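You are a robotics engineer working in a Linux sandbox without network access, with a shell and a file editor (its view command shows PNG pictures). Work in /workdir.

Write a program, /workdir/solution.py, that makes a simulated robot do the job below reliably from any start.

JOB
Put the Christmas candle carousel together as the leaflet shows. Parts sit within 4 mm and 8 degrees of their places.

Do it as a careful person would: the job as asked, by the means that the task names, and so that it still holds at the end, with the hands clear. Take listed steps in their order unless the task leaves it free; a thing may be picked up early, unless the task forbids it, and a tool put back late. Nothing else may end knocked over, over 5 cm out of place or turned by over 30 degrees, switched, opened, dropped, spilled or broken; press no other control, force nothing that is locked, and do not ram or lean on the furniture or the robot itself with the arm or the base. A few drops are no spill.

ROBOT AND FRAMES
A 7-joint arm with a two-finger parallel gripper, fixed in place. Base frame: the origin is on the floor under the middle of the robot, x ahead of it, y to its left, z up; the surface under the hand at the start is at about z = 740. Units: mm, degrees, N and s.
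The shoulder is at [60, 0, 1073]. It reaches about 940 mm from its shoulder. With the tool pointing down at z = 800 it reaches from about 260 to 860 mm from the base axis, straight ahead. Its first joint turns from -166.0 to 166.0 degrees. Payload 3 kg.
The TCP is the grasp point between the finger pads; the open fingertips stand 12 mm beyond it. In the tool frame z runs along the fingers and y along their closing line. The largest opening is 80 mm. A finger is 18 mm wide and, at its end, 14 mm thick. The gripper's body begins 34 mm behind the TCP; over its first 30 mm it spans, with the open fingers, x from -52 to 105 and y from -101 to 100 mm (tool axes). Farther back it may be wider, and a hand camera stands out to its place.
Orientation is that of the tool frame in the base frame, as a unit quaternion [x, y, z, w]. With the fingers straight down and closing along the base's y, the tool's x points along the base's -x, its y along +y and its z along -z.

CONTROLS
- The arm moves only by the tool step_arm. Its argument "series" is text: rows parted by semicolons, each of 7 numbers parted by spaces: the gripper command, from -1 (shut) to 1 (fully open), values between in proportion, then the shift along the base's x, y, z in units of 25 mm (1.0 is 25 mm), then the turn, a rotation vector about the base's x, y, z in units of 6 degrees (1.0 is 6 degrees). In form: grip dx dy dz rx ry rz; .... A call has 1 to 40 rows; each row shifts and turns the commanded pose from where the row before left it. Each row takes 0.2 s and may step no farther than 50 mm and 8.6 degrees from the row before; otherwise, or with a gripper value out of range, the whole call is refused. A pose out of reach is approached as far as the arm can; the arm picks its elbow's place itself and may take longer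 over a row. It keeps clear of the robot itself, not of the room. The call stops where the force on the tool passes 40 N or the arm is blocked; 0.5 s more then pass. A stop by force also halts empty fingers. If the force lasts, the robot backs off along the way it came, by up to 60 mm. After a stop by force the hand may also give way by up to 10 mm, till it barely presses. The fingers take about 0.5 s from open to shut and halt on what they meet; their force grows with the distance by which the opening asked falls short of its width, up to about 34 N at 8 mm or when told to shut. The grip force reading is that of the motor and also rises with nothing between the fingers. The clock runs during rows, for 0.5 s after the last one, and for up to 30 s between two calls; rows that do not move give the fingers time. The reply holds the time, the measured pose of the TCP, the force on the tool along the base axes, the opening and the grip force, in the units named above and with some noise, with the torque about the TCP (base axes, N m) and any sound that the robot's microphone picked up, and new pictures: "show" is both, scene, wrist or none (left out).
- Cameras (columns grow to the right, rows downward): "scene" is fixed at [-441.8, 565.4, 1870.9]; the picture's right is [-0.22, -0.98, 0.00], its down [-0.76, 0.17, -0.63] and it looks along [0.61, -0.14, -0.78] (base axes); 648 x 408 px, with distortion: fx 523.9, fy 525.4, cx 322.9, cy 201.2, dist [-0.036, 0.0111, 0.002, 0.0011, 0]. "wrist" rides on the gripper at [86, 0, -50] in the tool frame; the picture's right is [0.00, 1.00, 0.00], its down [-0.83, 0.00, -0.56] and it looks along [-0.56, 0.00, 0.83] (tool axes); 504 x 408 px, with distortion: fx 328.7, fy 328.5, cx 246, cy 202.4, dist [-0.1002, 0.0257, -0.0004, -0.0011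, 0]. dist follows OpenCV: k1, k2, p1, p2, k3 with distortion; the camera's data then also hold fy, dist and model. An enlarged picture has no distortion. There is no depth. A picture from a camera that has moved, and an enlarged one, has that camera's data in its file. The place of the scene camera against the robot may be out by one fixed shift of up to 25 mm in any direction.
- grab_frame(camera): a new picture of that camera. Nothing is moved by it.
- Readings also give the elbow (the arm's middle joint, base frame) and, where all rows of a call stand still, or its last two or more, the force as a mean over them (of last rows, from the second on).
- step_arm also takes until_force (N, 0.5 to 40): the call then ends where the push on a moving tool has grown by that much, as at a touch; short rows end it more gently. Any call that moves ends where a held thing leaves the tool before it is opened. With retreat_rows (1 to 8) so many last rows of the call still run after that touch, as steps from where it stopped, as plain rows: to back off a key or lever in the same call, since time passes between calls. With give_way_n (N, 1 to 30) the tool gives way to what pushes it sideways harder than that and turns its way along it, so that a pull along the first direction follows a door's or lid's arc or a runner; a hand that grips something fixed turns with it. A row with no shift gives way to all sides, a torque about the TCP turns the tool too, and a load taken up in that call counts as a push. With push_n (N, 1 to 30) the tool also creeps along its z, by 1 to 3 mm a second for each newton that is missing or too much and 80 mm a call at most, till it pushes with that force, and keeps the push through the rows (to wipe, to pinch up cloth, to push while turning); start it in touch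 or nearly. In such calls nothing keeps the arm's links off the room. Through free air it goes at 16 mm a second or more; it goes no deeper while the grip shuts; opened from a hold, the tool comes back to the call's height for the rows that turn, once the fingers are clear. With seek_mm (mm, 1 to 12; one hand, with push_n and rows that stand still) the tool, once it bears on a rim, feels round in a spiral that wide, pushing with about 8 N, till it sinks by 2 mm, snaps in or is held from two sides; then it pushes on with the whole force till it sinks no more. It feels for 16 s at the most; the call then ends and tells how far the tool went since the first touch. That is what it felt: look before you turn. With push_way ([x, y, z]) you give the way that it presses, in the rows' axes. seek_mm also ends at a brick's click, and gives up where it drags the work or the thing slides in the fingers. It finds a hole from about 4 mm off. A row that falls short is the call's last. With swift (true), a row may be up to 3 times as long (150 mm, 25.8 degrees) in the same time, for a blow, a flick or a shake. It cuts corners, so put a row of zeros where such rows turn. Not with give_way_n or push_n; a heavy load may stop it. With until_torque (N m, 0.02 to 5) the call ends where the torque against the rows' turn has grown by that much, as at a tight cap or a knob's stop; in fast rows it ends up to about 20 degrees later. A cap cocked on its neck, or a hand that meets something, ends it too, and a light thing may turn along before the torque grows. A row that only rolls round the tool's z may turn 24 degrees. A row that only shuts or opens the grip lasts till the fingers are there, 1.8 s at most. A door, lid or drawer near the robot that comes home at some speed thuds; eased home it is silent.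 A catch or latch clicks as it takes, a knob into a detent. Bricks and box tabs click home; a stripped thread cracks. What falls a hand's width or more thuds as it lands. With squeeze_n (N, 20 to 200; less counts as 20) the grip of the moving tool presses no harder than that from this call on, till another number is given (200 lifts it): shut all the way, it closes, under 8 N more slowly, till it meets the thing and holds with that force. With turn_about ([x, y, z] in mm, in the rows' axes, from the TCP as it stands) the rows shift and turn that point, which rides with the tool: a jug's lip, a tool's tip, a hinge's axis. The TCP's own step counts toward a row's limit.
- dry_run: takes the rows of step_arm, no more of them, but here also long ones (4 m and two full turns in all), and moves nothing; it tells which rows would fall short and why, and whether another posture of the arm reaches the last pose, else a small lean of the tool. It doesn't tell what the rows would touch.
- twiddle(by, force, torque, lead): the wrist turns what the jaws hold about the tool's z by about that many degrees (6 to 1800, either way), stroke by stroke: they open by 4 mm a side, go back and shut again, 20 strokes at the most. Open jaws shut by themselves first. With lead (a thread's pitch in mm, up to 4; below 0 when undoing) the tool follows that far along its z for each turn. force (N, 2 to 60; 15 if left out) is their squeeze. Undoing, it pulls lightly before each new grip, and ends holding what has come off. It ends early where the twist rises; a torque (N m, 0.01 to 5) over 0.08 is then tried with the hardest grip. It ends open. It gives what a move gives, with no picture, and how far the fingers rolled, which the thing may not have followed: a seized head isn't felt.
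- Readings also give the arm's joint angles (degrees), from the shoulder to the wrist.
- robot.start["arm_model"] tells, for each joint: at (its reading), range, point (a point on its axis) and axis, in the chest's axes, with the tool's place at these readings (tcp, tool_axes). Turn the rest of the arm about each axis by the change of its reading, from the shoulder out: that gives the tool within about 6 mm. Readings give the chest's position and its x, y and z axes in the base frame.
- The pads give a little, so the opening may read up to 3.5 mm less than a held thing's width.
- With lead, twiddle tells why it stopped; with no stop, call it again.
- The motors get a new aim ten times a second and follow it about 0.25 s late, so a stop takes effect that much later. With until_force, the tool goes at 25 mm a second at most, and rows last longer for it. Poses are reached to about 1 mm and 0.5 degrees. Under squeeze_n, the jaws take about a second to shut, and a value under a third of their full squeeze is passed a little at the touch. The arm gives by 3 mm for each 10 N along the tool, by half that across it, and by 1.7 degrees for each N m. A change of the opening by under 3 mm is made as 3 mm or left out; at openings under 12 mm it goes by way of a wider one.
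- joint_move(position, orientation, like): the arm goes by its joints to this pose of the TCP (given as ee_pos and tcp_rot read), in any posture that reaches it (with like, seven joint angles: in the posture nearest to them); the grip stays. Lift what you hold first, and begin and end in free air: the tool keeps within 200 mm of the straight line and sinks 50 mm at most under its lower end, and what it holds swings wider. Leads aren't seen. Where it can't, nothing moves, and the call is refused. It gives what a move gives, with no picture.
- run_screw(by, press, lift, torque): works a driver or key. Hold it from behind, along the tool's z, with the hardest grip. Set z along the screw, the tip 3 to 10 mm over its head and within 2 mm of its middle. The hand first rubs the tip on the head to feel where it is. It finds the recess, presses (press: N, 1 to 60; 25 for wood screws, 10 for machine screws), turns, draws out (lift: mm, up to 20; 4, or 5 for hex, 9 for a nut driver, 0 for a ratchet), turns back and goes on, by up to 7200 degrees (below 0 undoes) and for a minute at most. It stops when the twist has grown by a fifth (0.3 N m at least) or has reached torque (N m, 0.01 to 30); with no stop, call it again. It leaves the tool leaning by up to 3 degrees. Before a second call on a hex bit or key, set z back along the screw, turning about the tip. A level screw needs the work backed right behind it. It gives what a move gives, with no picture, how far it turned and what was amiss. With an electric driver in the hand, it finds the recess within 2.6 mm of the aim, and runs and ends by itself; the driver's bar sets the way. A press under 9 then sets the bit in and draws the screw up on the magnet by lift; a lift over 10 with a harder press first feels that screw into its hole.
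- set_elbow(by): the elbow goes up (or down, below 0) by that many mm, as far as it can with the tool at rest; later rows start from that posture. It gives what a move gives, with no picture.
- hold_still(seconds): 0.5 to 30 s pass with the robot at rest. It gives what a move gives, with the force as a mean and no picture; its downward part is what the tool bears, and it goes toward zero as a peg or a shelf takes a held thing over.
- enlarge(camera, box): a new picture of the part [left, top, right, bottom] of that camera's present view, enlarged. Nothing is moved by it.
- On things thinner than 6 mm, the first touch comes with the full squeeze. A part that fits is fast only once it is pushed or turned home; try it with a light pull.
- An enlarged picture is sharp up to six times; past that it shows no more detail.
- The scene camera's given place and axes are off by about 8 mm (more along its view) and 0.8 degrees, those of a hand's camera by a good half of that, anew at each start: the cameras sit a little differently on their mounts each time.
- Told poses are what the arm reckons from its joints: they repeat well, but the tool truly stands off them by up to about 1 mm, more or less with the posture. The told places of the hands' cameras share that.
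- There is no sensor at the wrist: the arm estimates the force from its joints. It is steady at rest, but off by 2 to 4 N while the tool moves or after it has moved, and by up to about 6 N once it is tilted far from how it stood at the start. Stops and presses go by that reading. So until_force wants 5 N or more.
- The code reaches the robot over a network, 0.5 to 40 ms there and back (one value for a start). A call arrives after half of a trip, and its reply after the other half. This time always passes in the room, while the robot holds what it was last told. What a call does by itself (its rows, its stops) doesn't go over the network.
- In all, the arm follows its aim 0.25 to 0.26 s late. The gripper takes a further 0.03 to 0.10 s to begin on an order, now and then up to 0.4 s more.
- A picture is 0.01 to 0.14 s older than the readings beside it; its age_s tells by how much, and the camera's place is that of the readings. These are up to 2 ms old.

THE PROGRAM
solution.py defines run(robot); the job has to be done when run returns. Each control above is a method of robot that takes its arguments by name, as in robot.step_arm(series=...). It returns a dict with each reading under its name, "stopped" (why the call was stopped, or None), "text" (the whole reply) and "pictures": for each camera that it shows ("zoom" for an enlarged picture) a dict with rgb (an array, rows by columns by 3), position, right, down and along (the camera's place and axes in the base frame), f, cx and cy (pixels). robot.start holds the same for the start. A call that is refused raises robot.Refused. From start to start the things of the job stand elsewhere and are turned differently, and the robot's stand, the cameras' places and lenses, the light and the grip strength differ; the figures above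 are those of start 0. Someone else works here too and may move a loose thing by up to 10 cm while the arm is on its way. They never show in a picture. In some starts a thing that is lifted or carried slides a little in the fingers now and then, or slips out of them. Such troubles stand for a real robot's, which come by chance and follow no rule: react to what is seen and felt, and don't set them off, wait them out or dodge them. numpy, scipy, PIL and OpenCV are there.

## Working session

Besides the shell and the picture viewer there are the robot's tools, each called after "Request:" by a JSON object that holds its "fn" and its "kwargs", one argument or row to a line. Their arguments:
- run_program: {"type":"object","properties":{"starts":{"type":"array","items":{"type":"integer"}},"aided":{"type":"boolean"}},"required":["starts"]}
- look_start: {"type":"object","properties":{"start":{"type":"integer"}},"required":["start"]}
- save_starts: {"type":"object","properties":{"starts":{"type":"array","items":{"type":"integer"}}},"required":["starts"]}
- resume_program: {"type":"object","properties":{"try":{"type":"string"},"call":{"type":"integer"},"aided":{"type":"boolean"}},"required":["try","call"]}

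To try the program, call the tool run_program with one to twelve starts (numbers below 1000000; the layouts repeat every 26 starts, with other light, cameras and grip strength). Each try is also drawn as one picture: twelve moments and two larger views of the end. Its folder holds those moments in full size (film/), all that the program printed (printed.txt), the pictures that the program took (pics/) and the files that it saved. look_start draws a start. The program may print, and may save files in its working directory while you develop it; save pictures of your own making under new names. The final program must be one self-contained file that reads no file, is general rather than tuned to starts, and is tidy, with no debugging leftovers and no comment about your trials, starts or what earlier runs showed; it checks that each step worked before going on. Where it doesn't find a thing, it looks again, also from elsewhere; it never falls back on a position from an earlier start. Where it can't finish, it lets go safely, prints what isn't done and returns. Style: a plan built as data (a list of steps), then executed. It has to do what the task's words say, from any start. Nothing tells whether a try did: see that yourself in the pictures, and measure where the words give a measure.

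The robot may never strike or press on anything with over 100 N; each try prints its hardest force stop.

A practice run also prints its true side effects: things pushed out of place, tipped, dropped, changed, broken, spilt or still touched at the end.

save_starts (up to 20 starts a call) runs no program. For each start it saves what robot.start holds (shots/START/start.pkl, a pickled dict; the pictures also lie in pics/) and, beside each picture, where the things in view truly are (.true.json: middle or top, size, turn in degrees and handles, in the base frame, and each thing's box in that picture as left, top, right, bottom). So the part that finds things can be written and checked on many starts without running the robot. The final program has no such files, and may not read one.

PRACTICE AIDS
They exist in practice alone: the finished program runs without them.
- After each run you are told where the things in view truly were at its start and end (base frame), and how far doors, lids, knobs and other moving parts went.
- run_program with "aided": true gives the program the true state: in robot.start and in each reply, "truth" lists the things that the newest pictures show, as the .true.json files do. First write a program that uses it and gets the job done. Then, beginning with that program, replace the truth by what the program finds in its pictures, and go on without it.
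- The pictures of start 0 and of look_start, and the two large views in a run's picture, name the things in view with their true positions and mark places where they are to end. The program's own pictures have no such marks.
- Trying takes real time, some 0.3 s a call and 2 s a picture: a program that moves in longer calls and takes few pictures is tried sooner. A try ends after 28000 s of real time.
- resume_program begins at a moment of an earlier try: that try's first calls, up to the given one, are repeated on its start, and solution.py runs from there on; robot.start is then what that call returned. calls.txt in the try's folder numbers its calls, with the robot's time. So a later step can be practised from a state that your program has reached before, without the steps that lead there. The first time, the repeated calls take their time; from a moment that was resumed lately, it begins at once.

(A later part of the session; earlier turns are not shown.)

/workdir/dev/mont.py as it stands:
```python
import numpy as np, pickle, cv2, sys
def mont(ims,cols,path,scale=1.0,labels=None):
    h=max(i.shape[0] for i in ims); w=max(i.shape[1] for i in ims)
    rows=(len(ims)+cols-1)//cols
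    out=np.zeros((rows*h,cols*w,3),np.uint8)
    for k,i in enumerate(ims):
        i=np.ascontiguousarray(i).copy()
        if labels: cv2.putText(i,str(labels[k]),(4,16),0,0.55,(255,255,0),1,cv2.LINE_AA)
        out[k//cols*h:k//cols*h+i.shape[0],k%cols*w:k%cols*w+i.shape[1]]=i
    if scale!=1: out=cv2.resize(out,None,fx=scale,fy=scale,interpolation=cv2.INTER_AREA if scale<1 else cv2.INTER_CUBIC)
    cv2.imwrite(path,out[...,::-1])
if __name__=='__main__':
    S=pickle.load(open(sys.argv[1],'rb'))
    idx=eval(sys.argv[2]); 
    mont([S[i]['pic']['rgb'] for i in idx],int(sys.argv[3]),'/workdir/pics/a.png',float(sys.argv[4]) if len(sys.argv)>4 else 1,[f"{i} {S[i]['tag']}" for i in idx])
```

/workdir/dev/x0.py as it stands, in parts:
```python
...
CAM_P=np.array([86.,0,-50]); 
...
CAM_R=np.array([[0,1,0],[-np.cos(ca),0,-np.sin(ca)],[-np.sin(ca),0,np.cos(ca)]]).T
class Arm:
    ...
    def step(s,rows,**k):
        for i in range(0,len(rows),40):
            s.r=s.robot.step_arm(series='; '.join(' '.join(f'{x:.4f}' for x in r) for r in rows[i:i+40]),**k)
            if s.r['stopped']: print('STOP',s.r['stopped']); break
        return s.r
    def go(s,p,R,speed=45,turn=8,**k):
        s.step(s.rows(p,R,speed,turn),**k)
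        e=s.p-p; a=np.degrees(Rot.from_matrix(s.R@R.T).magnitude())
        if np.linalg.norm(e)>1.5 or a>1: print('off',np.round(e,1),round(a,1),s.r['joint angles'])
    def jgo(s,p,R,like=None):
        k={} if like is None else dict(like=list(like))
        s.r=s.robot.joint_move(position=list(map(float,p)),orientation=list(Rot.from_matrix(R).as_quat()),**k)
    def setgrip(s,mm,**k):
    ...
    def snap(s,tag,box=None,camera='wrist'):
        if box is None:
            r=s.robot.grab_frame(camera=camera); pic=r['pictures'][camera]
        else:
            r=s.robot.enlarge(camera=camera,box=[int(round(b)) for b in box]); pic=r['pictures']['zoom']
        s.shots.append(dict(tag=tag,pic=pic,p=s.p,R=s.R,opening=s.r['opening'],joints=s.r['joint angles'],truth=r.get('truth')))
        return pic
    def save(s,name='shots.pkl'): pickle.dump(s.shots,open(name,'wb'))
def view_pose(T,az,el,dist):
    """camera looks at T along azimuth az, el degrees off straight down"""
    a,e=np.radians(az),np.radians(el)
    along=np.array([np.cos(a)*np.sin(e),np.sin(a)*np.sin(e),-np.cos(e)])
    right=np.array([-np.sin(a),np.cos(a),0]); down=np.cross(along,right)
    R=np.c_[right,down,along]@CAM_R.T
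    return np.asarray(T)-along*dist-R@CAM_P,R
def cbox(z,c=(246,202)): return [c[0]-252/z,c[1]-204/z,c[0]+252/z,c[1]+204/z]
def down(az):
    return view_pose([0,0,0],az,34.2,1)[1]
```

View /workdir/pics/a.png

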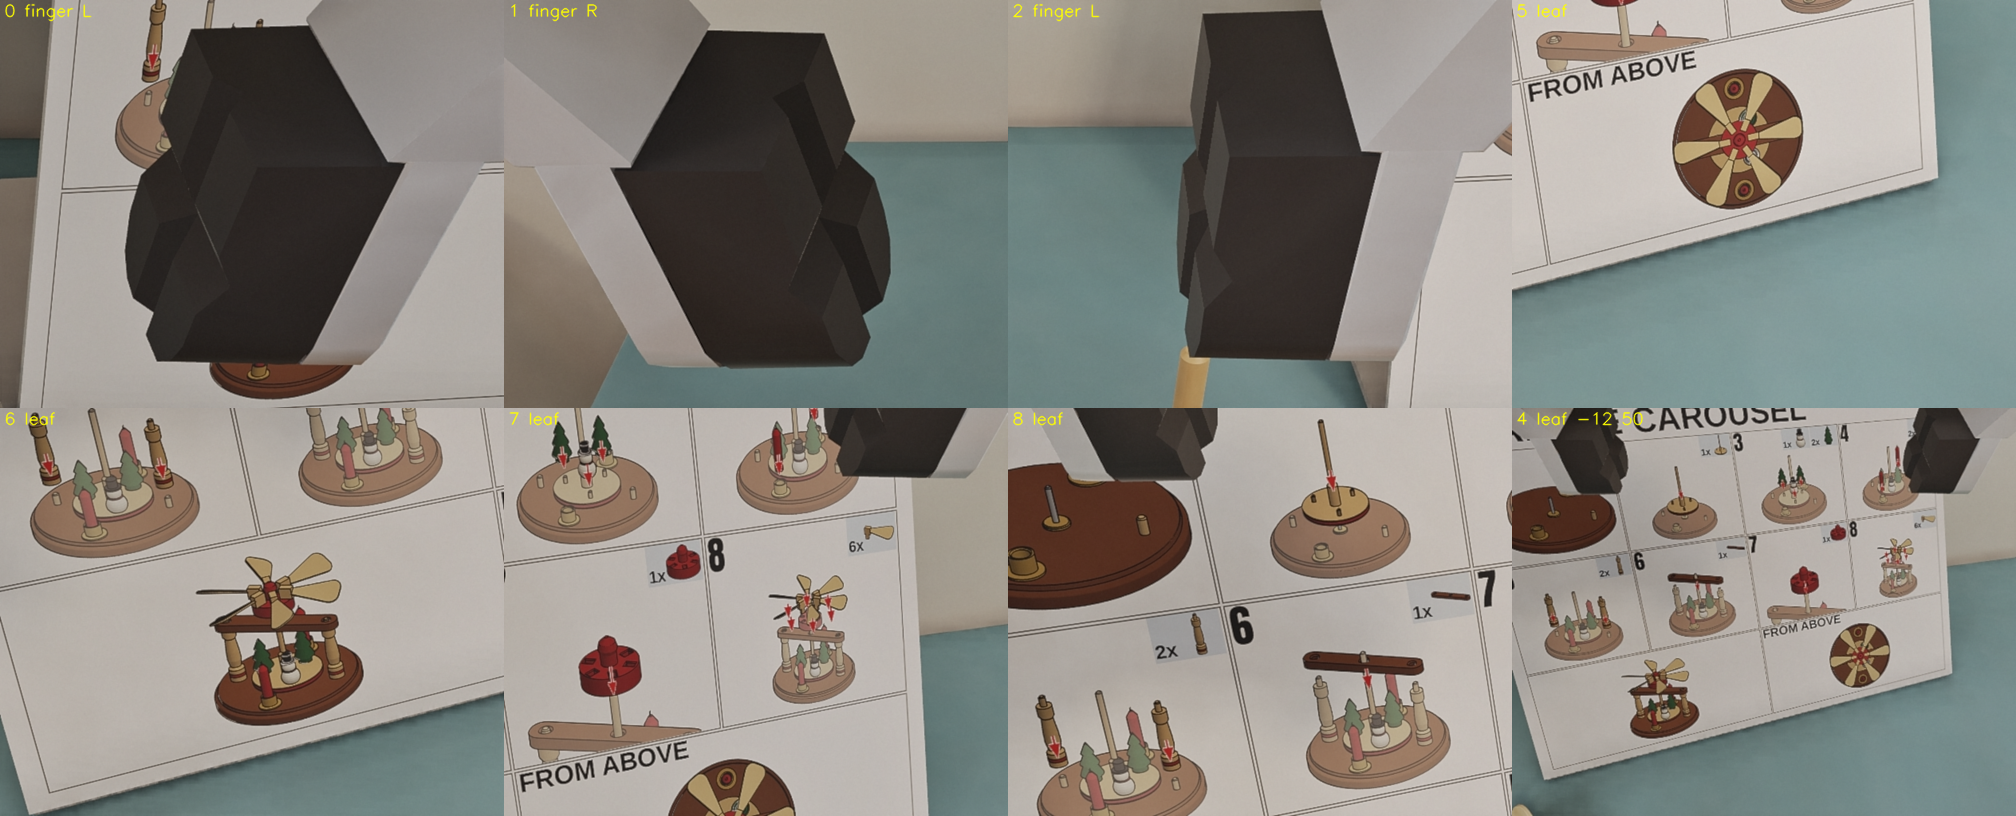

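View /workdir/pics/b.png

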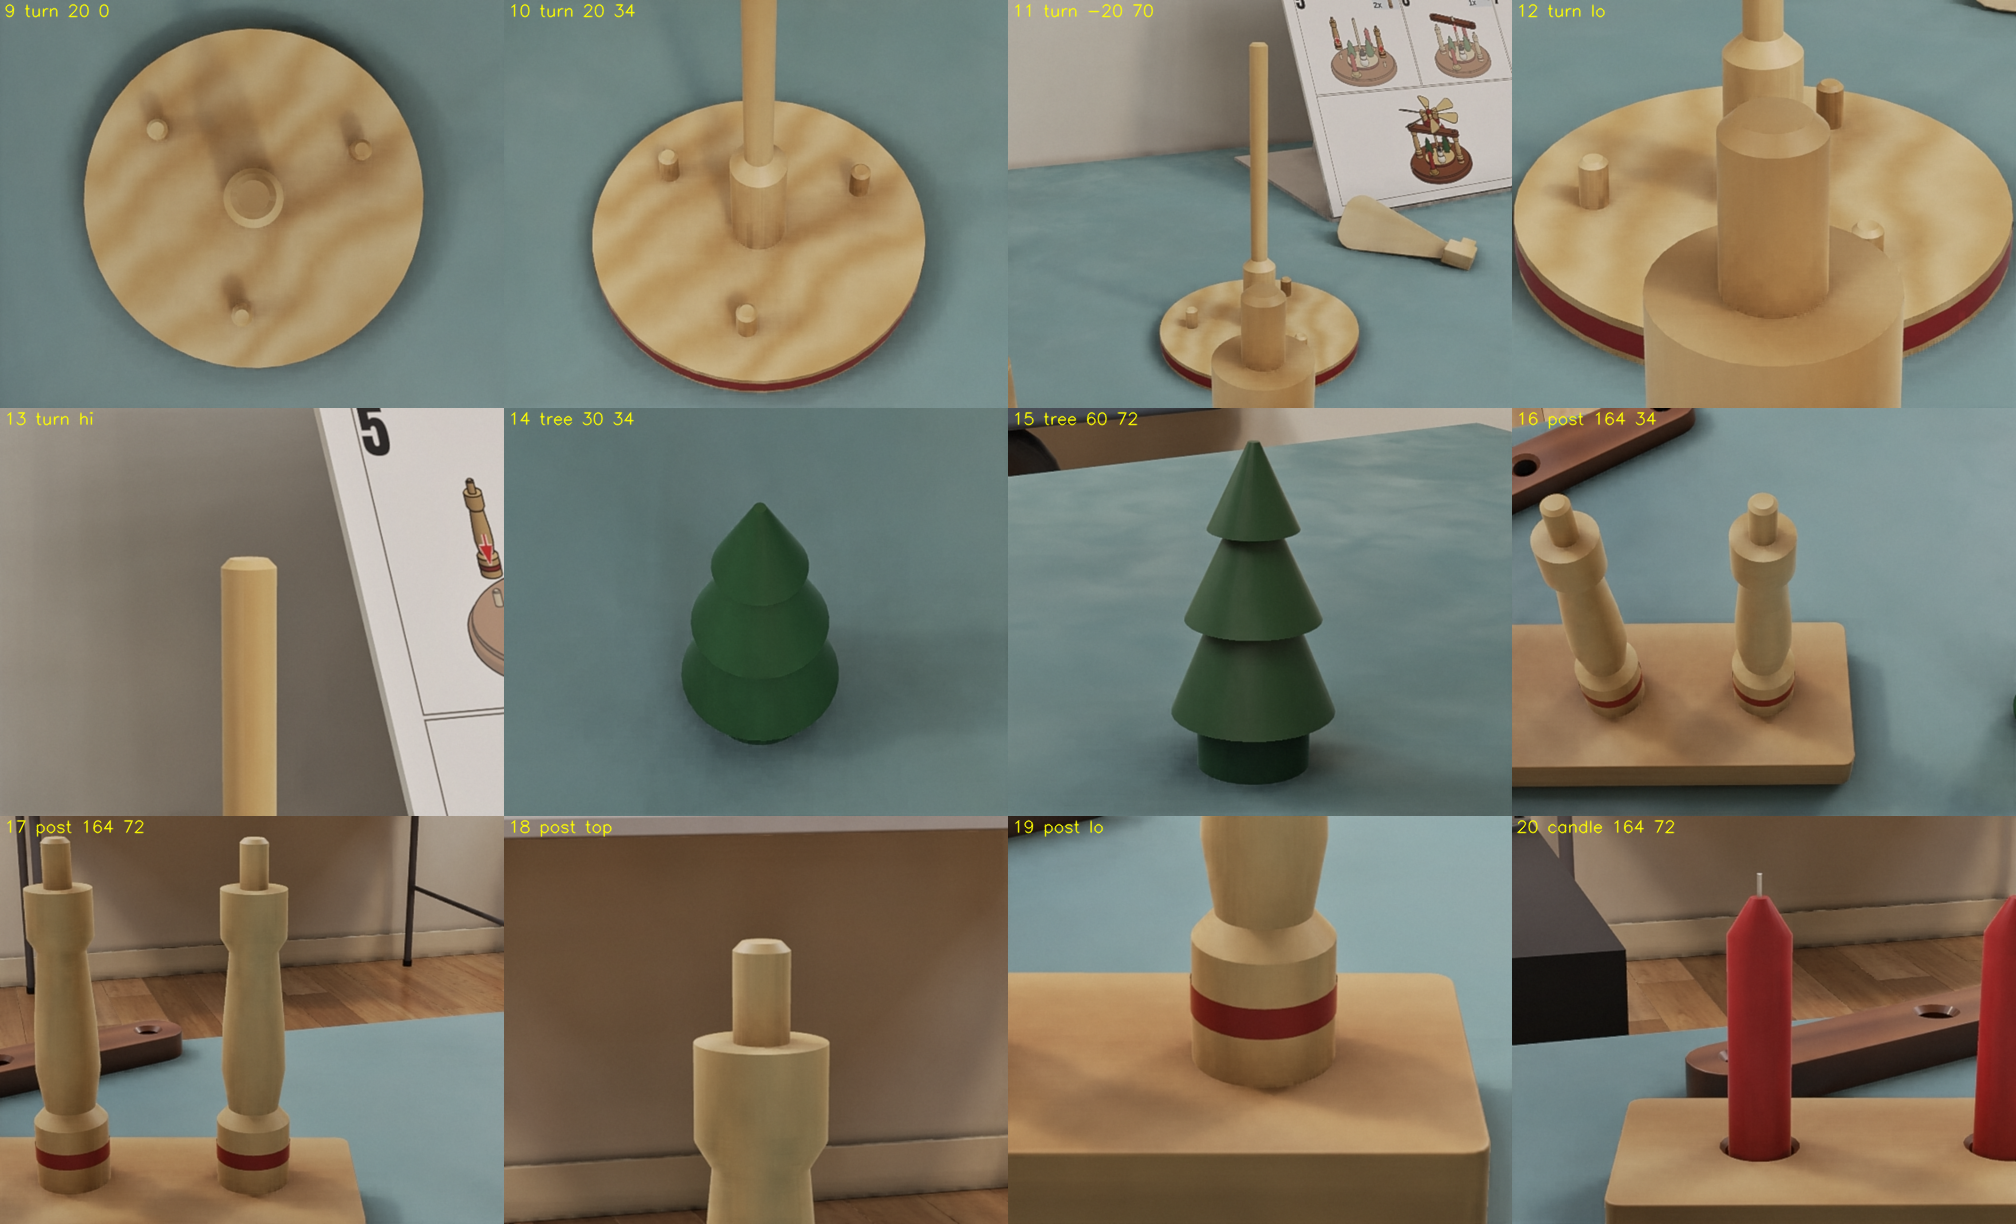

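```bash
cd /workdir; python3 - <<'E'
import pickle,sys
sys.path.insert(0,'dev')
from mont import *
S=pickle.load(open('runs/005_start1/shots.pkl','rb'))
def m(idx,c,p,flip=True,sc=1): mont([S[i]['pic']['rgb'][::-1,::-1] if flip else S[i]['pic']['rgb'] for i in idx],c,p,sc,[f"{i} {S[i]['tag']}" for i in idx])
m([21,22,24,25,26,27,28,29],4,'pics/a.png')
m(range(30,38),4,'pics/b.png')
E
```

```text
(no output)
```

View /workdir/pics/a.png

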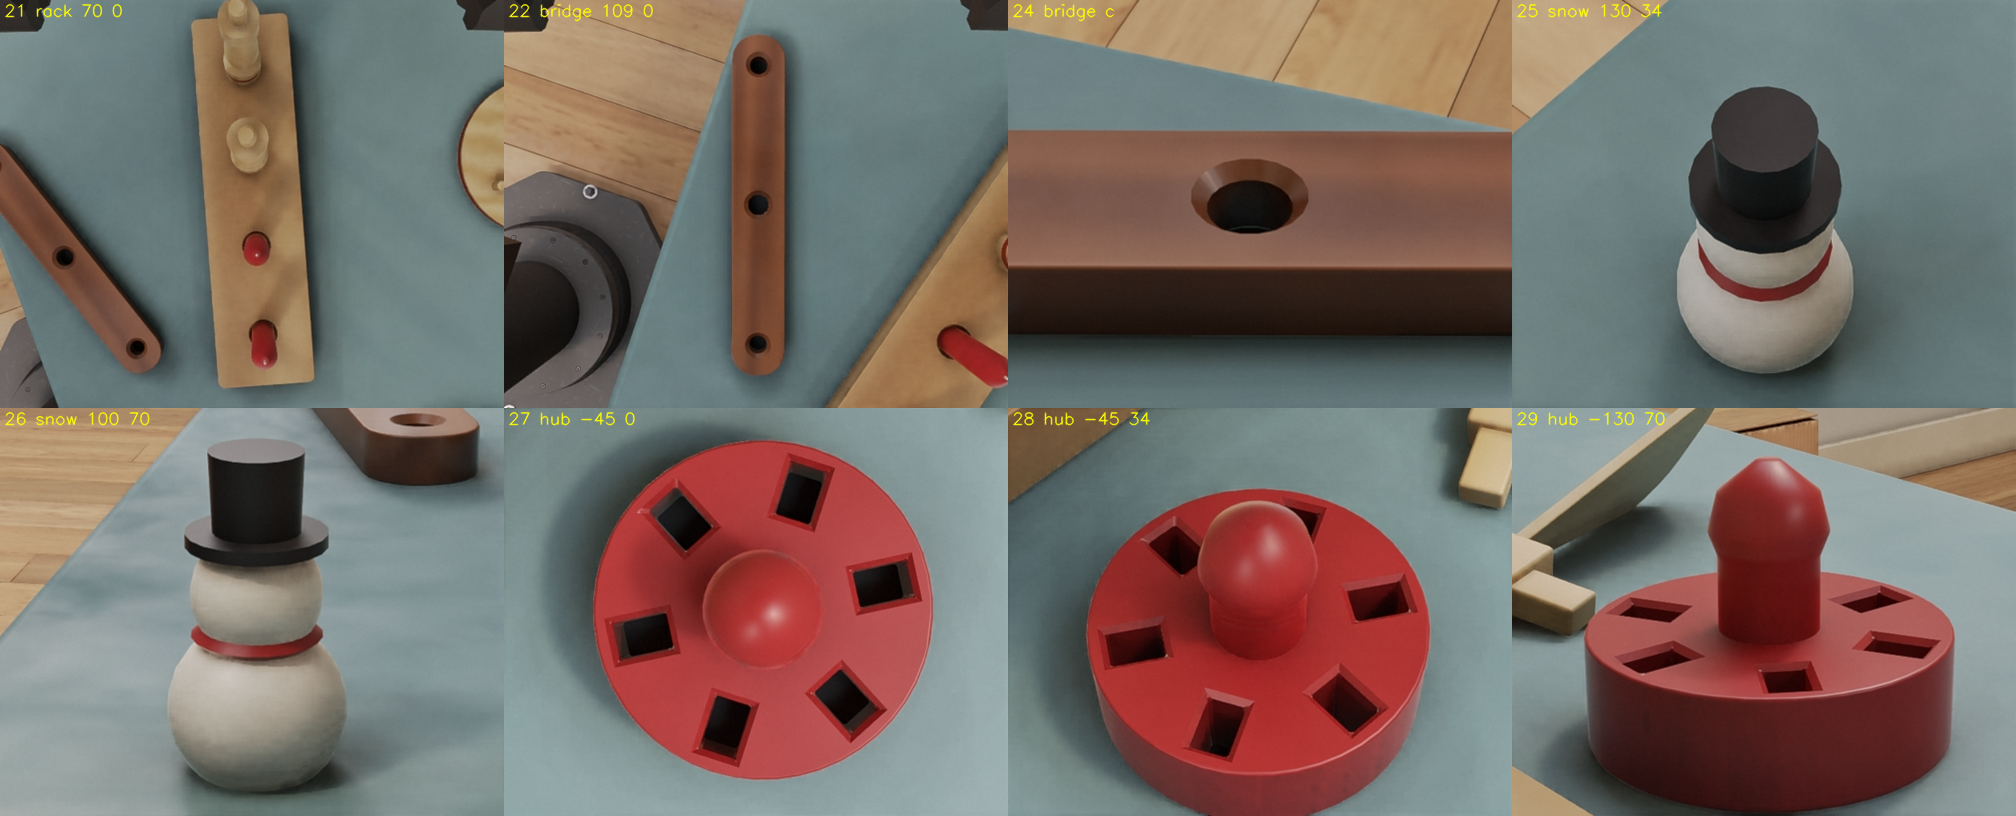

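View /workdir/pics/b.png

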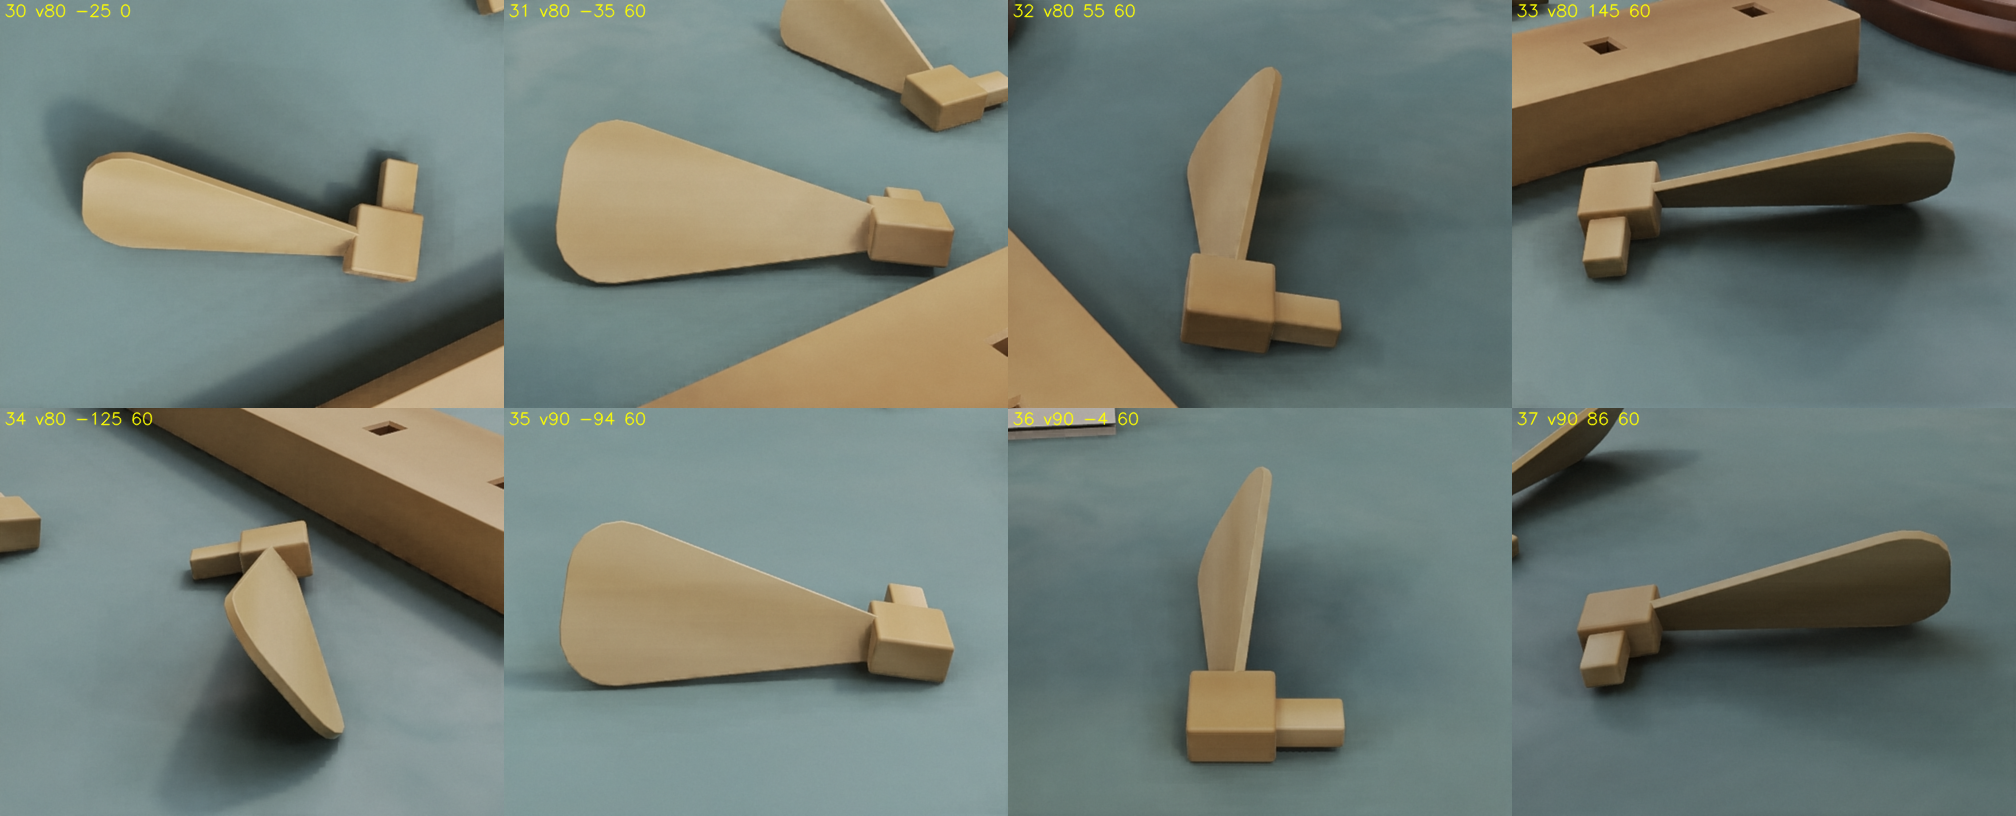

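```bash
cd /workdir; cat > dev/g0.py <<'E'
import numpy as np, cv2
from scipy.spatial.transform import Rotation as Rot

def unit(v):
    v = np.asarray(v, float)
    return v / np.linalg.norm(v)

def rot(axis, degrees):
    return Rot.from_rotvec(unit(axis) * np.radians(degrees)).as_matrix()

X, Y, Z = np.eye(3)

def frame(p=(0, 0, 0), R=None):
    T = np.eye(4); T[:3, 3] = p
    if R is not None: T[:3, :3] = R
    return T

def inv(T):
    return frame(-T[:3, :3].T @ T[:3, 3], T[:3, :3].T)

def apply(T, P):
    return np.asarray(P, float) @ T[:3, :3].T + T[:3, 3]

def nudge(d):
    return frame(d[:3], Rot.from_rotvec(d[3:6]).as_matrix())

class Lathe:
    def __init__(self, profile, at=(0, 0), rings=()):
        self.profile = np.array(profile, float); self.at = np.array([*at, 0.]); self.rings = rings
    def edges(self, eye, step):
        eye = eye - self.at
        rho, az = np.hypot(*eye[:2]), np.arctan2(eye[1], eye[0])
        pr = self.profile; d = np.diff(pr, axis=0); L = np.hypot(*d.T)
        nrm = np.c_[d[:, 1], -d[:, 0]] / L[:, None]
        P, D, K = [], [], []
        for i in range(len(d)):
            if abs(nrm[i, 0]) < 0.05 or nrm[i,0]<0: continue
            n = int(L[i] / step + .63)
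            if n == 0: continue
            rz = pr[i] + d[i] * ((np.arange(n) + .5) / n)[:, None]
            c = (pr[i, 0] - nrm[i, 1] * (eye[2] - pr[i, 1]) / nrm[i, 0]) / max(rho, 1e-6)
            for s in (-1, 1):
                a = az + s * np.arccos(np.clip(c, -1, 1)); e = np.array([np.cos(a), np.sin(a), 0])
                P.append(rz[:, :1] * e + rz[:, 1:] * Z); D.append(np.tile(d[i, 0] * e + d[i, 1] * Z, (n, 1))); K.append(np.full(n, abs(c) < 1))
        for i in range(1, len(pr) - 1):
            r, z = pr[i]; n = max(8, int(6.283 * r / step + .37))
            a = (np.arange(n) + .5) * 2 * np.pi / n
            front = nrm[i - 1:i + 1, :1] * (rho * np.cos(a - az) - r) + nrm[i - 1:i + 1, 1:] * (eye[2] - z) > 0
            sharp = nrm[i - 1] @ nrm[i] < .8 or i in self.rings
            convex = d[i - 1, 0] * d[i, 1] - d[i - 1, 1] * d[i, 0] > 0
            P.append(np.c_[r * np.cos(a), r * np.sin(a), np.full(n, z)]); D.append(np.c_[-np.sin(a), np.cos(a), np.zeros(n)])
            K.append((front[0] ^ front[1]) & convex | front[0] & front[1] & sharp)
        return np.vstack(P) + self.at, np.vstack(D), np.concatenate(K)
    def inside(self, P):
        pr = self.profile; P = P - self.at
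        r = np.hypot(P[..., 0], P[..., 1]); z = P[..., 2]
        out = np.zeros(r.shape, bool)
        near = (r < pr[:, 0].max()) & (z > pr[:, 1].min()) & (z < pr[:, 1].max())
        r, z = r[near], z[near]; odd = np.zeros(r.shape, bool)
        for (r0, z0), (r1, z1) in zip(pr[:-1], pr[1:]):
            if z0 != z1:
                odd ^= ((z0 > z) != (z1 > z)) & (r < r0 + (z - z0) * (r1 - r0) / (z1 - z0) - .25)
        out[near] = odd
        return out

class Prism:
    def __init__(self, outline, z0, z1, pose=np.eye(4)):
        self.xy = np.array(outline, float); self.z = (z0, z1); self.pose = pose
        d = np.roll(self.xy, -1, 0) - self.xy; self.len = np.hypot(*d.T); self.d = d
        self.n = np.c_[d[:, 1], -d[:, 0]] / self.len[:, None]; self.off = (self.n * self.xy).sum(1)
    def edges(self, eye, step):
        eye = apply(inv(self.pose), eye); side = self.n @ eye[:2] > self.off
        cap = (eye[2] < self.z[0], eye[2] > self.z[1]); P, D, K = [], [], []
        def line(a, b, keep):
            n = max(1, int(np.linalg.norm(b - a) / step + .37))
            P.append(a + (b - a) * ((np.arange(n) + .5) / n)[:, None]); D.append(np.tile(b - a, (n, 1))); K.append(np.full(n, keep))
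        for i, (a, d) in enumerate(zip(self.xy, self.d)):
            for z, c in zip(self.z, cap): line(np.r_[a, z], np.r_[a + d, z], side[i] or c)
            line(np.r_[a, self.z[0]], np.r_[a, self.z[1]], side[i] != side[i - 1] or side[i] and self.n[i] @ self.n[i - 1] < .6)
        return apply(self.pose, np.vstack(P)), np.vstack(D) @ self.pose[:3, :3].T, np.concatenate(K)
    def inside(self, P):
        P = apply(inv(self.pose), P)
        out = (P[..., 2] > self.z[0] + .2) & (P[..., 2] < self.z[1] - .2)
        out[out] = (P[out][:, :2] @ self.n.T < self.off - .2).all(1)
        return out

class Mark:
    def __init__(self, outline, z):
        self.P = np.c_[np.array(outline, float), np.full(len(outline), z)]
    def edges(self, eye, step):
        P, D = [], []
        for a, b in zip(self.P, np.roll(self.P, -1, 0)):
            n = max(1, int(np.linalg.norm(b - a) / step + .37))
            P.append(a + (b - a) * ((np.arange(n) + .5) / n)[:, None]); D.append(np.tile(b - a, (n, 1)))
        P = np.vstack(P)
        return P, np.vstack(D), np.full(len(P), eye[2] > self.P[0, 2])
    def inside(self, P): return np.zeros(P.shape[:-1], bool)

def rect(x0, x1, y0, y1): return np.array([(x0, y0), (x1, y0), (x1, y1), (x0, y1)], float)
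def circle(r, at=(0, 0), n=24, a0=0, a1=360):
    a = np.radians(np.linspace(a0, a1, n, endpoint=a1 - a0 < 360)); return np.c_[np.cos(a), np.sin(a)] * r + at

class View:
    def __init__(self, pic):
        self.told = frame(pic['position'], Rot.from_matrix(np.c_[pic['right'], pic['down'], pic['along']]).as_matrix())
        self.f, self.c = pic['f'], np.array([pic['cx'], pic['cy']]); rgb = np.ascontiguousarray(pic['rgb'])
        if 'dist' in pic:
            K = np.array([[self.f, 0, self.c[0]], [0, pic['fy'], self.c[1]], [0, 0, 1]]); N = K.copy(); N[1, 1] = self.f
            rgb = cv2.undistort(rgb, K, np.asarray(pic['dist'], float), None, N)
        self.rgb = rgb; self.fix = np.eye(4)
        self.soft = cv2.GaussianBlur(np.sqrt(rgb.astype(np.float32) + 8) * 20, (0, 0), .9)
    @property
    def pose(self): return self.told @ self.fix
    def project(self, P):
        Q = apply(inv(self.pose), P); return Q[..., :2] / Q[..., 2:] * self.f + self.c
    def holds(self, uv, m=2):
        h, w = self.rgb.shape[:2]; return (uv[..., 0] > m) & (uv[..., 0] < w - 1 - m) & (uv[..., 1] > m) & (uv[..., 1] < h - 1 - m)
    def edge(self, uv, n, reach):
        s = np.arange(-reach - 1, reach + 1.01, .5); t = np.c_[-n[:, 1], n[:, 0]]
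        prof = 0
        for k in (-1.5, 0, 1.5):
            G = (uv[:, None] + k * t[:, None] + s[None, :, None] * n[:, None]).astype(np.float32)
            prof = prof + cv2.remap(self.soft, G[..., 0], G[..., 1], cv2.INTER_CUBIC, borderMode=cv2.BORDER_REPLICATE) / 3
        g = np.linalg.norm(prof[:, 2:] - prof[:, :-2], axis=2); s = s[1:-1]
        peak = (g[:, 1:-1] >= g[:, :-2]) & (g[:, 1:-1] > g[:, 2:])
        sc = peak * g[:, 1:-1] / (g[:, 1:-1] + 12) * np.exp(-.5 * (s[1:-1] / (.7 * reach)) ** 2)
        j = sc.argmax(1) + 1; i = np.arange(len(j)); a, b, c = g[i, j - 1], g[i, j], g[i, j + 1]
        off = s[j] + .25 * (a - c) / np.minimum(a - 2 * b + c, -1e-6)
        return off, b * (sc.max(1) > 0)

def contour(solids, eye, step):
    P, D, K = map(np.concatenate, zip(*[s.edges(eye, step) for s in solids])); return P, D, K

def hidden(solids, P, eye):
    u = eye - P; u /= np.linalg.norm(u, axis=1)[:, None]
    t = np.r_[np.arange(.6, 12, 1.), np.arange(12, 130, 2.)]
    Q = P[:, None] + u[:, None] * t[None, :, None]
    return np.any([s.inside(Q).any(1) for s in solids], 0)
E
cat > dev/ba.py <<'E'
import sys,pickle; sys.path.insert(0,'/workdir/dev')
from g0 import *
from mont import mont
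def ba(views,make,x0,free,sched=(12,8,5,3,2,2),step=2.0,prior=None,verbose=True,draw=None,wob=0.4):
    """make(x)-> (list of (solids,pose)), camfix ; x dict. per-view translation wobble"""
    x=dict(x0); W=np.zeros((len(views),3))
    def proj(x,v,w,sel=None):
        objs,fix=make(x); v.fix=fix@frame(w); out=[];
        for so,T in objs:
            eye=apply(inv(T),v.pose[:3,3]); P,D,K=contour(so,eye,step)
            if sel is None:
                K=K&v.holds(v.project(apply(T,P)),4)&(apply(inv(v.pose)@T,P)[:,2]>20)
                if K.any(): K[K]=~hidden(so,P[K],eye)
            D=D/np.linalg.norm(D,axis=1)[:,None]
            out.append((v.project(apply(T,P)),v.project(apply(T,P+.01*D)),K))
        return [np.concatenate(a) for a in zip(*out)]
    for reach in sched:
        A=[];b=[];ws=[];ims=[]
        for vi,v in enumerate(views):
            uv,uv2,K=proj(x,v,W[vi]); t=(uv2-uv)[K]; t/=np.linalg.norm(t,axis=1)[:,None]+1e-12; n=np.c_[-t[:,1],t[:,0]]
            off,g=v.edge(uv[K],n,reach); w=(g>3)*g/(g+10)/(1+(off/(reach/3))**2)
            J=np.zeros((K.sum(),len(free)+W.size))
            for j,k in enumerate(free):
                for e in (1e-4,-1e-4):
                    y=dict(x); y[k]+=e; u=proj(y,v,W[vi],1)[0]
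                    if u.shape==uv.shape: J[:,j]=((u-uv)[K]*n).sum(1)/e; break
            for j in range(3):
                u=proj(x,v,W[vi]+1e-3*np.eye(3)[j],1)[0]; J[:,len(free)+3*vi+j]=((u-uv)[K]*n).sum(1)/1e-3
            A.append(J*np.sqrt(w)[:,None]); b.append(off*np.sqrt(w)); ws.append(w)
            im=cv2.resize(v.rgb,None,fx=2,fy=2,interpolation=cv2.INTER_CUBIC)
            for p,o,ww in zip(uv[K],off,w): cv2.circle(im,(int(round(p[0]*2+.5)),int(round(p[1]*2+.5))),1,(0,255,0) if abs(o)<1 and ww>0 else (255,0,255),-1)
            ims.append(im)
        A=np.vstack(A);b=np.concatenate(b)
        sg=np.r_[[(prior or {}).get(k,3.0) for k in free],np.full(W.size,wob/8)]
        dx=np.r_[[x[k]-x0[k] for k in free],W.ravel()]
        H=A.T@A+np.diag(1/sg**2); d=np.linalg.solve(H,A.T@b-dx/sg**2)
        for j,k in enumerate(free): x[k]+=d[j]
        W+=d[len(free):].reshape(-1,3)
    if verbose:
        sd=np.sqrt(np.diag(np.linalg.inv(H)))
        print('rms',np.sqrt((b**2).sum()/np.concatenate(ws).sum()).round(2),' '.join(f'{k}={x[k]:.2f}({sd[j]:.2f})' for j,k in enumerate(free)))
        print('wobble max',np.abs(W).max(0).round(2))
    return x,ims
def camfix(x): return nudge(np.r_[x['c0'],x['c1'],x['c2'],np.radians([x['c3'],x['c4'],x['c5']])])
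def pose(x,p=''): return frame([x[p+'x'],x[p+'y'],x.get(p+'z',740)],rot(Z,x.get(p+'yaw',0))@rot(Y,x.get(p+'pitch',0))@rot(X,x.get(p+'roll',0)))
E
cat > dev/m_base.py <<'E'
from ba import *
S=pickle.load(open('/workdir/runs/004_start1/shots.pkl','rb'))
V=[View(s['pic']) for s in S[:11]]
def make(x):
    g=lambda k:x[k]
    h=g('h')
    so=[Lathe([(0,0),(g('R'),0),(g('R'),g('h0')),(g('R1'),g('h1')),(g('R1'),h),(0,h)]),
        Lathe([(0,h),(g('wr'),h),(g('wr'),h+g('wh')),(g('pr'),h+g('wh')),(g('pr'),55.5),(1,57),(0,57)])]
    for s in (-1,1):
        so.append(Lathe([(0,h),(g('gr'),h),(g('gr'),g('gh')-1),(g('gr')-1,g('gh')),(0,g('gh'))],(s*g('gx'),0)))
        so.append(Lathe([(0,h),(g('fr'),h),(g('fr'),h+g('fh')),(g('cr'),h+g('fh')),(g('cr'),g('ch')),(g('ci'),g('ch')),(g('ci')-1,g('ch')-2),(g('ci')-1,h+2),(0,h+2)],(0,s*g('cy'))))
    return [(so,pose(x))],camfix(x)
x=dict(x=478,y=-5,yaw=-12,R=105,R1=100,h0=12,h1=14,h=17,wr=10,wh=1.5,pr=2.5,gr=4,gh=31,gx=74,fr=15,fh=2,cr=10,ci=8.5,ch=33,cy=80,**{f'c{i}':0 for i in range(6)})
cam=[f'c{i}' for i in range(6)]
x,ims=ba(V,make,x,['x','y','yaw']+cam,sched=(10,8,6,4),step=3,prior=dict(c3=.5,c4=.5,c5=.5))
x,ims=ba(V,make,x,[k for k in x if k!='R'],sched=(4,3,3,2,2,1.5),step=2,prior=dict(c3=.5,c4=.5,c5=.5))
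pickle.dump(x,open('/workdir/dev/cal1.pkl','wb'))
mont([ims[i][100:700,200:800] for i in (0,6,9)],3,'/workdir/pics/a.png')
E
cd dev; time python3 m_base.py
```

```text
rms 0.85 x=477.79(0.03) y=-4.75(0.03) yaw=-12.44(0.08) c0=1.05(0.31) c1=1.08(0.16) c2=-4.79(0.06) c3=0.35(0.03) c4=-0.08(0.05) c5=0.28(0.07)
wobble max [0.14 0.23 0.06]
rms 0.41 x=477.82(0.02) y=-4.70(0.02) yaw=-12.29(0.08) R1=100.57(0.03) h0=12.66(0.08) h1=16.70(0.11) h=17.45(0.08) wr=10.22(0.07) wh=4.34(0.18) pr=2.39(0.06) gr=4.24(0.04) gh=35.94(0.15) gx=74.40(0.07) fr=15.79(0.04) fh=3.91(0.11) cr=9.63(0.05) ci=8.31(0.06) ch=34.96(0.11) cy=79.03(0.04) c0=0.74(0.30) c1=3.25(0.16) c2=-6.49(0.09) c3=0.62(0.03) c4=-0.01(0.05) c5=0.12(0.07)
wobble max [0.1  0.16 0.05]
real	0m8.583s
user	0m9.148s
sys	0m0.342s
```

View /workdir/pics/a.png

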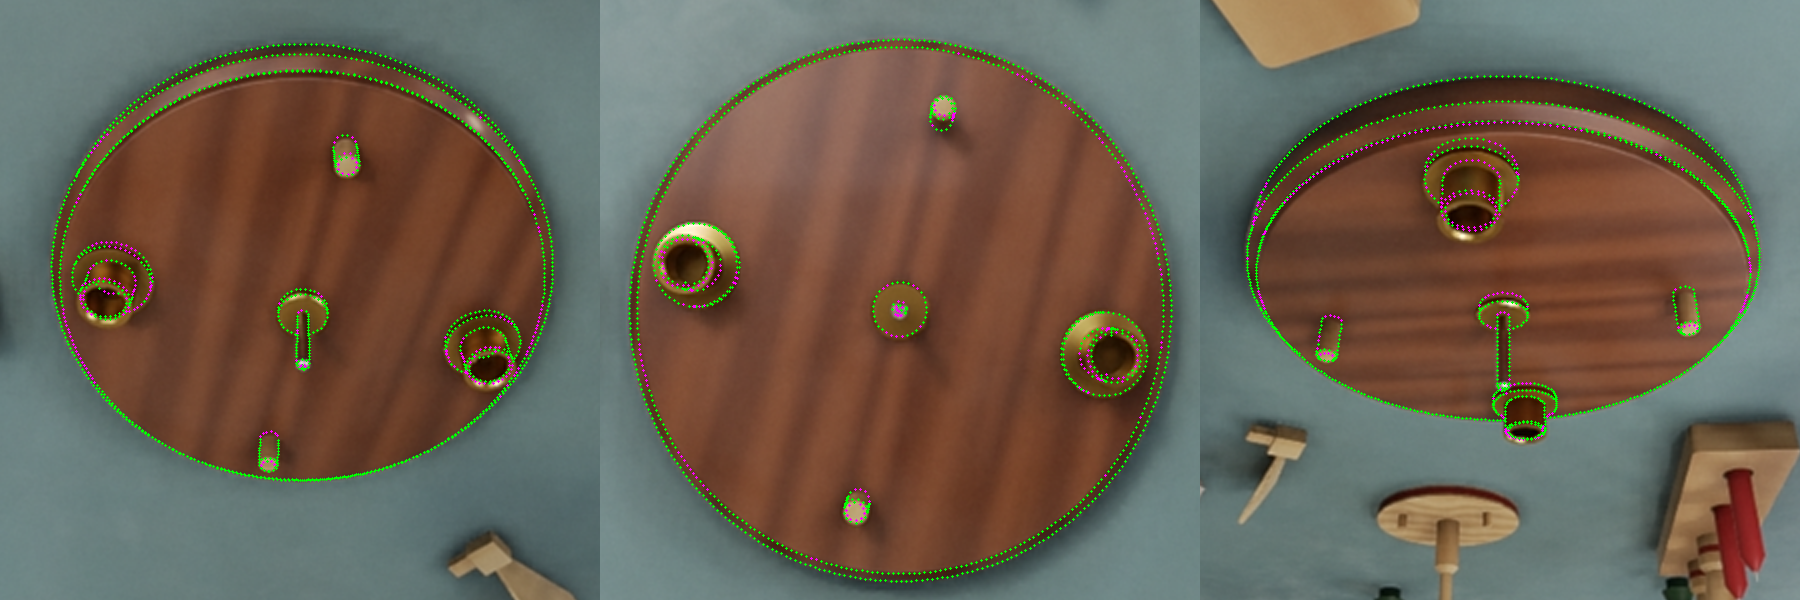

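```bash
cd /workdir; cat > dev/t.py <<'E'
def run(robot):
    A=Arm(robot); log=open('log.txt','w')
    def at(P,z,tag):
        Q=(np.asarray(P)-A.p-A.R@CAM_P)@(A.R@CAM_R); c=Q[:2]/Q[2]*328.7+[246,202]
        A.snap(tag,cbox(z,np.clip(c,[252/z,204/z],[504-252/z,408-204/z])))
    def look(tag,T,az,el,d,z,hi=950):
        p,R=view_pose(T,az,el,d)
        q=A.p.copy(); q[2]=max(q[2],hi); A.go(q,A.R)
        q=p.copy(); q[2]=max(q[2],hi)
        A.jgo(q,R,like=[np.degrees(np.arctan2(q[1],q[0])),0,0,130,0,50,0])
        A.go(p,R); robot.hold_still(seconds=0.5); A.snap(f'{tag} {az} {el}',cbox(z))
    B=np.array([477.8,-4.7,760]); u=np.array([np.cos(np.radians(-12.3)),np.sin(np.radians(-12.3)),0]); v=np.cross([0,0,1],u)
    for az,el,d in ((-60,62,250),(60,34,230),(150,30,230),(-20,5,250)):
        look('base',B,az,el,d,1.05)
        at(B+[0,0,18],5,'pin')
        for s in (-1,1): at(B+s*79*v+[0,0,8],5,'cup'); at(B+s*74*u+[0,0,8],6,'peg')
    look('vrack',[470,-290,760],-30,0,330,1.05)
    look('vrack',[470,-290,760],-30,50,300,1.05)
    A.snap('vrack',cbox(5))
    A.go([500,0,950],down(0)); 
    for d in ([0,0,0],[0,0,0],[0,0,0],[1,0,0],[0,0,0],[.5,0,0],[.3,0,0],[-.3,0,0],[-.5,0,0],[-1,0,0],[0,.5,0],[0,.5,0],[0,-.5,0],[0,0,.5],[0,0,-.5],[0,0,-2],[0,0,-20],[0,0,0],[0,0,0],[20,0,0],[0,0,0],[0,0,0]):
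        p=A.p; A.step([[1,*(np.array(d)/25),0,0,0]]); print(d,np.round(A.p-p,1),A.p,A.r['tcp_rot'],A.r['ft_force'],A.r['clock'],file=log)
    A.save()
E
cat dev/x0.py dev/t.py > solution.py
```

```text
(no output)
```

Request:
{"fn": "run_program", "kwargs": {
  "starts": [1]
}}

```text
start 1: the program ran to its end; ended at 55 s after 74 calls; force stops 0; side effects: none; picture: runs/006_start1/film.png
truly, at the start (base frame, mm): carousel base middle [478.0, -5.0, 768.0], turned -12.0 degrees; carousel turntable middle [611.0, 246.0, 813.0], turned 14.0 degrees; wooden tree middle [486.0, 465.0, 769.0], turned 29.0 degrees; wooden tree middle [738.0, 408.0, 769.0], turned 79.0 degrees; wooden snowman middle [319.0, 45.0, 764.0], turned -54.0 degrees; carousel post middle [451.0, 362.0, 811.0], turned -106.0 degrees; carousel candle middle [421.0, 255.0, 781.0], turned -106.0 degrees; carousel post middle [436.0, 309.0, 811.0], turned -106.0 degrees; carousel candle middle [406.0, 203.0, 781.0], turned -106.0 degrees; carousel bridge middle [303.0, 290.0, 746.0], turned 109.0 degrees; fan hub middle [387.0, -366.0, 762.0], turned 177.0 degrees; fan vane middle [332.0, -199.0, 752.0], turned 162.0 degrees; fan vane middle [678.0, 116.0, 752.0], turned 43.0 degrees; fan vane middle [559.0, -224.0, 751.0], turned 55.0 degrees; fan vane middle [356.0, -453.0, 751.0], turned -158.0 degrees; fan vane middle [620.0, -320.0, 752.0], turned -4.0 degrees
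truly, at the end (base frame, mm): carousel base middle [478.0, -5.0, 768.0], turned -12.0 degrees; carousel turntable middle [611.0, 246.0, 813.0], turned 14.0 degrees; wooden tree middle [486.0, 465.0, 769.0], turned 29.0 degrees; wooden snowman middle [319.0, 45.0, 764.0], turned -54.0 degrees; carousel post middle [451.0, 362.0, 811.0], turned -106.0 degrees; carousel candle middle [421.0, 255.0, 781.0], turned -106.0 degrees; carousel post middle [436.0, 309.0, 811.0], turned -106.0 degrees; carousel candle middle [406.0, 203.0, 781.0], turned -106.0 degrees; carousel bridge middle [303.0, 290.0, 746.0], turned 109.0 degrees; fan hub middle [387.0, -366.0, 762.0], turned 177.0 degrees; fan vane middle [332.0, -199.0, 752.0], turned 162.0 degrees; fan vane middle [678.0, 116.0, 752.0], turned 43.0 degrees; fan vane middle [559.0, -224.0, 751.0], turned 55.0 degrees; fan vane middle [356.0, -453.0, 751.0], turned -158.0 degrees; fan vane middle [620.0, -320.0, 752.0], turned -4.0 degrees; fan vane middle [564.0, -541.0, 752.0], turned -55.0 degrees
```

```bash
cd /workdir; cat runs/006_start1/log.txt; python3 - <<'E'
import pickle,sys
sys.path.insert(0,'dev')
from mont import *
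S=pickle.load(open('runs/006_start1/shots.pkl','rb'))
def m(idx,c,p,flip=True,sc=1): mont([S[i]['pic']['rgb'][::-1,::-1] if flip else S[i]['pic']['rgb'] for i in idx],c,p,sc,[f"{i} {S[i]['tag']}" for i in idx])
m([1,4,3,8,20,24,25,26],4,'pics/a.png',sc=.9)
E
```

```text
[0, 0, 0] [ 0.  -0.2 -0.1] [5.002e+02 3.000e-01 9.504e+02] [0.003, 1.0, -0.003, 0.0] [-0.4, -0.6, 0.1] 39.5
[0, 0, 0] [0. 0. 0.] [5.002e+02 3.000e-01 9.504e+02] [0.003, 1.0, -0.003, 0.0] [-0.4, -0.7, 0.2] 40.2
[0, 0, 0] [0. 0. 0.] [5.002e+02 3.000e-01 9.504e+02] [0.003, 1.0, -0.003, 0.0] [-0.3, -0.6, 0.3] 41.0
[1, 0, 0] [1.9 0.1 0. ] [5.021e+02 4.000e-01 9.504e+02] [0.003, 1.0, -0.003, 0.0] [-0.1, -0.4, 0.3] 41.7
[0, 0, 0] [-0.2 -0.1 -0.1] [5.019e+02 3.000e-01 9.503e+02] [0.003, 1.0, -0.003, 0.0] [-0.1, -0.4, 0.2] 42.5
[0.5, 0, 0] [0. 0. 0.] [5.019e+02 3.000e-01 9.503e+02] [0.003, 1.0, -0.003, 0.0] [-0.1, -0.2, 0.3] 43.2
[0.3, 0, 0] [ 0.9 -0.9 -0.1] [ 5.028e+02 -6.000e-01  9.502e+02] [0.003, 1.0, -0.003, 0.0] [0.2, 0.0, 0.2] 43.9
[-0.3, 0, 0] [ 0.  -0.1  0. ] [ 5.028e+02 -7.000e-01  9.502e+02] [0.003, 1.0, -0.003, 0.0] [0.3, 0.0, 0.1] 44.7
[-0.5, 0, 0] [-1.   0.9  0.1] [5.018e+02 2.000e-01 9.503e+02] [0.003, 1.0, -0.003, 0.0] [0.2, -0.4, 0.3] 45.4
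[-1, 0, 0] [-1.5 -0.1 -0.1] [5.003e+02 1.000e-01 9.502e+02] [0.003, 1.0, -0.003, 0.0] [0.6, -0.1, 0.7] 46.2
[0, 0.5, 0] [0.2 0.  0.1] [5.005e+02 1.000e-01 9.503e+02] [0.003, 1.0, -0.003, 0.0] [0.5, 0.1, 0.5] 46.9
[0, 0.5, 0] [0.6 0.6 0. ] [5.011e+02 7.000e-01 9.503e+02] [0.003, 1.0, -0.003, 0.0] [-0.1, -0.5, 0.4] 47.6
[0, -0.5, 0] [-0.1  0.  -0.1] [5.010e+02 7.000e-01 9.502e+02] [0.003, 1.0, -0.003, 0.0] [0.1, -0.4, 0.3] 48.4
[0, 0, 0.5] [0.  0.1 0.1] [5.010e+02 8.000e-01 9.503e+02] [0.003, 1.0, -0.003, 0.0] [0.0, -0.2, 0.4] 49.1
[0, 0, -0.5] [0. 0. 0.] [5.010e+02 8.000e-01 9.503e+02] [0.003, 1.0, -0.003, 0.0] [0.0, -0.3, 0.3] 49.9
[0, 0, -2] [-0.3 -0.7 -2.1] [5.007e+02 1.000e-01 9.482e+02] [0.003, 1.0, -0.003, 0.0] [-0.2, 0.4, 1.2] 50.6
[0, 0, -20] [  0.3   0.2 -20.3] [5.010e+02 3.000e-01 9.279e+02] [0.003, 1.0, -0.003, -0.001] [0.2, -1.1, 1.8] 51.3
[0, 0, 0] [-0.1  0.2 -0.1] [5.009e+02 5.000e-01 9.278e+02] [0.003, 1.0, -0.003, 0.0] [0.3, -0.8, 1.8] 52.1
[0, 0, 0] [ 0.  -0.1  0. ] [5.009e+02 4.000e-01 9.278e+02] [0.003, 1.0, -0.003, 0.0] [0.6, -0.8, 1.8] 52.8
[20, 0, 0] [19.6  0.6  0.4] [520.5   1.  928.2] [0.003, 1.0, -0.004, -0.001] [-0.3, -1.7, 0.0] 53.6
[0, 0, 0] [ 0.5 -0.9 -0.2] [5.21e+02 1.00e-01 9.28e+02] [0.003, 1.0, -0.003, 0.0] [-0.2, -1.2, 0.3] 54.3
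[0, 0, 0] [-0.1  0.1  0. ] [5.209e+02 2.000e-01 9.280e+02] [0.003, 1.0, -0.003, 0.0] [-0.2, -1.0, 0.2] 55.0
```

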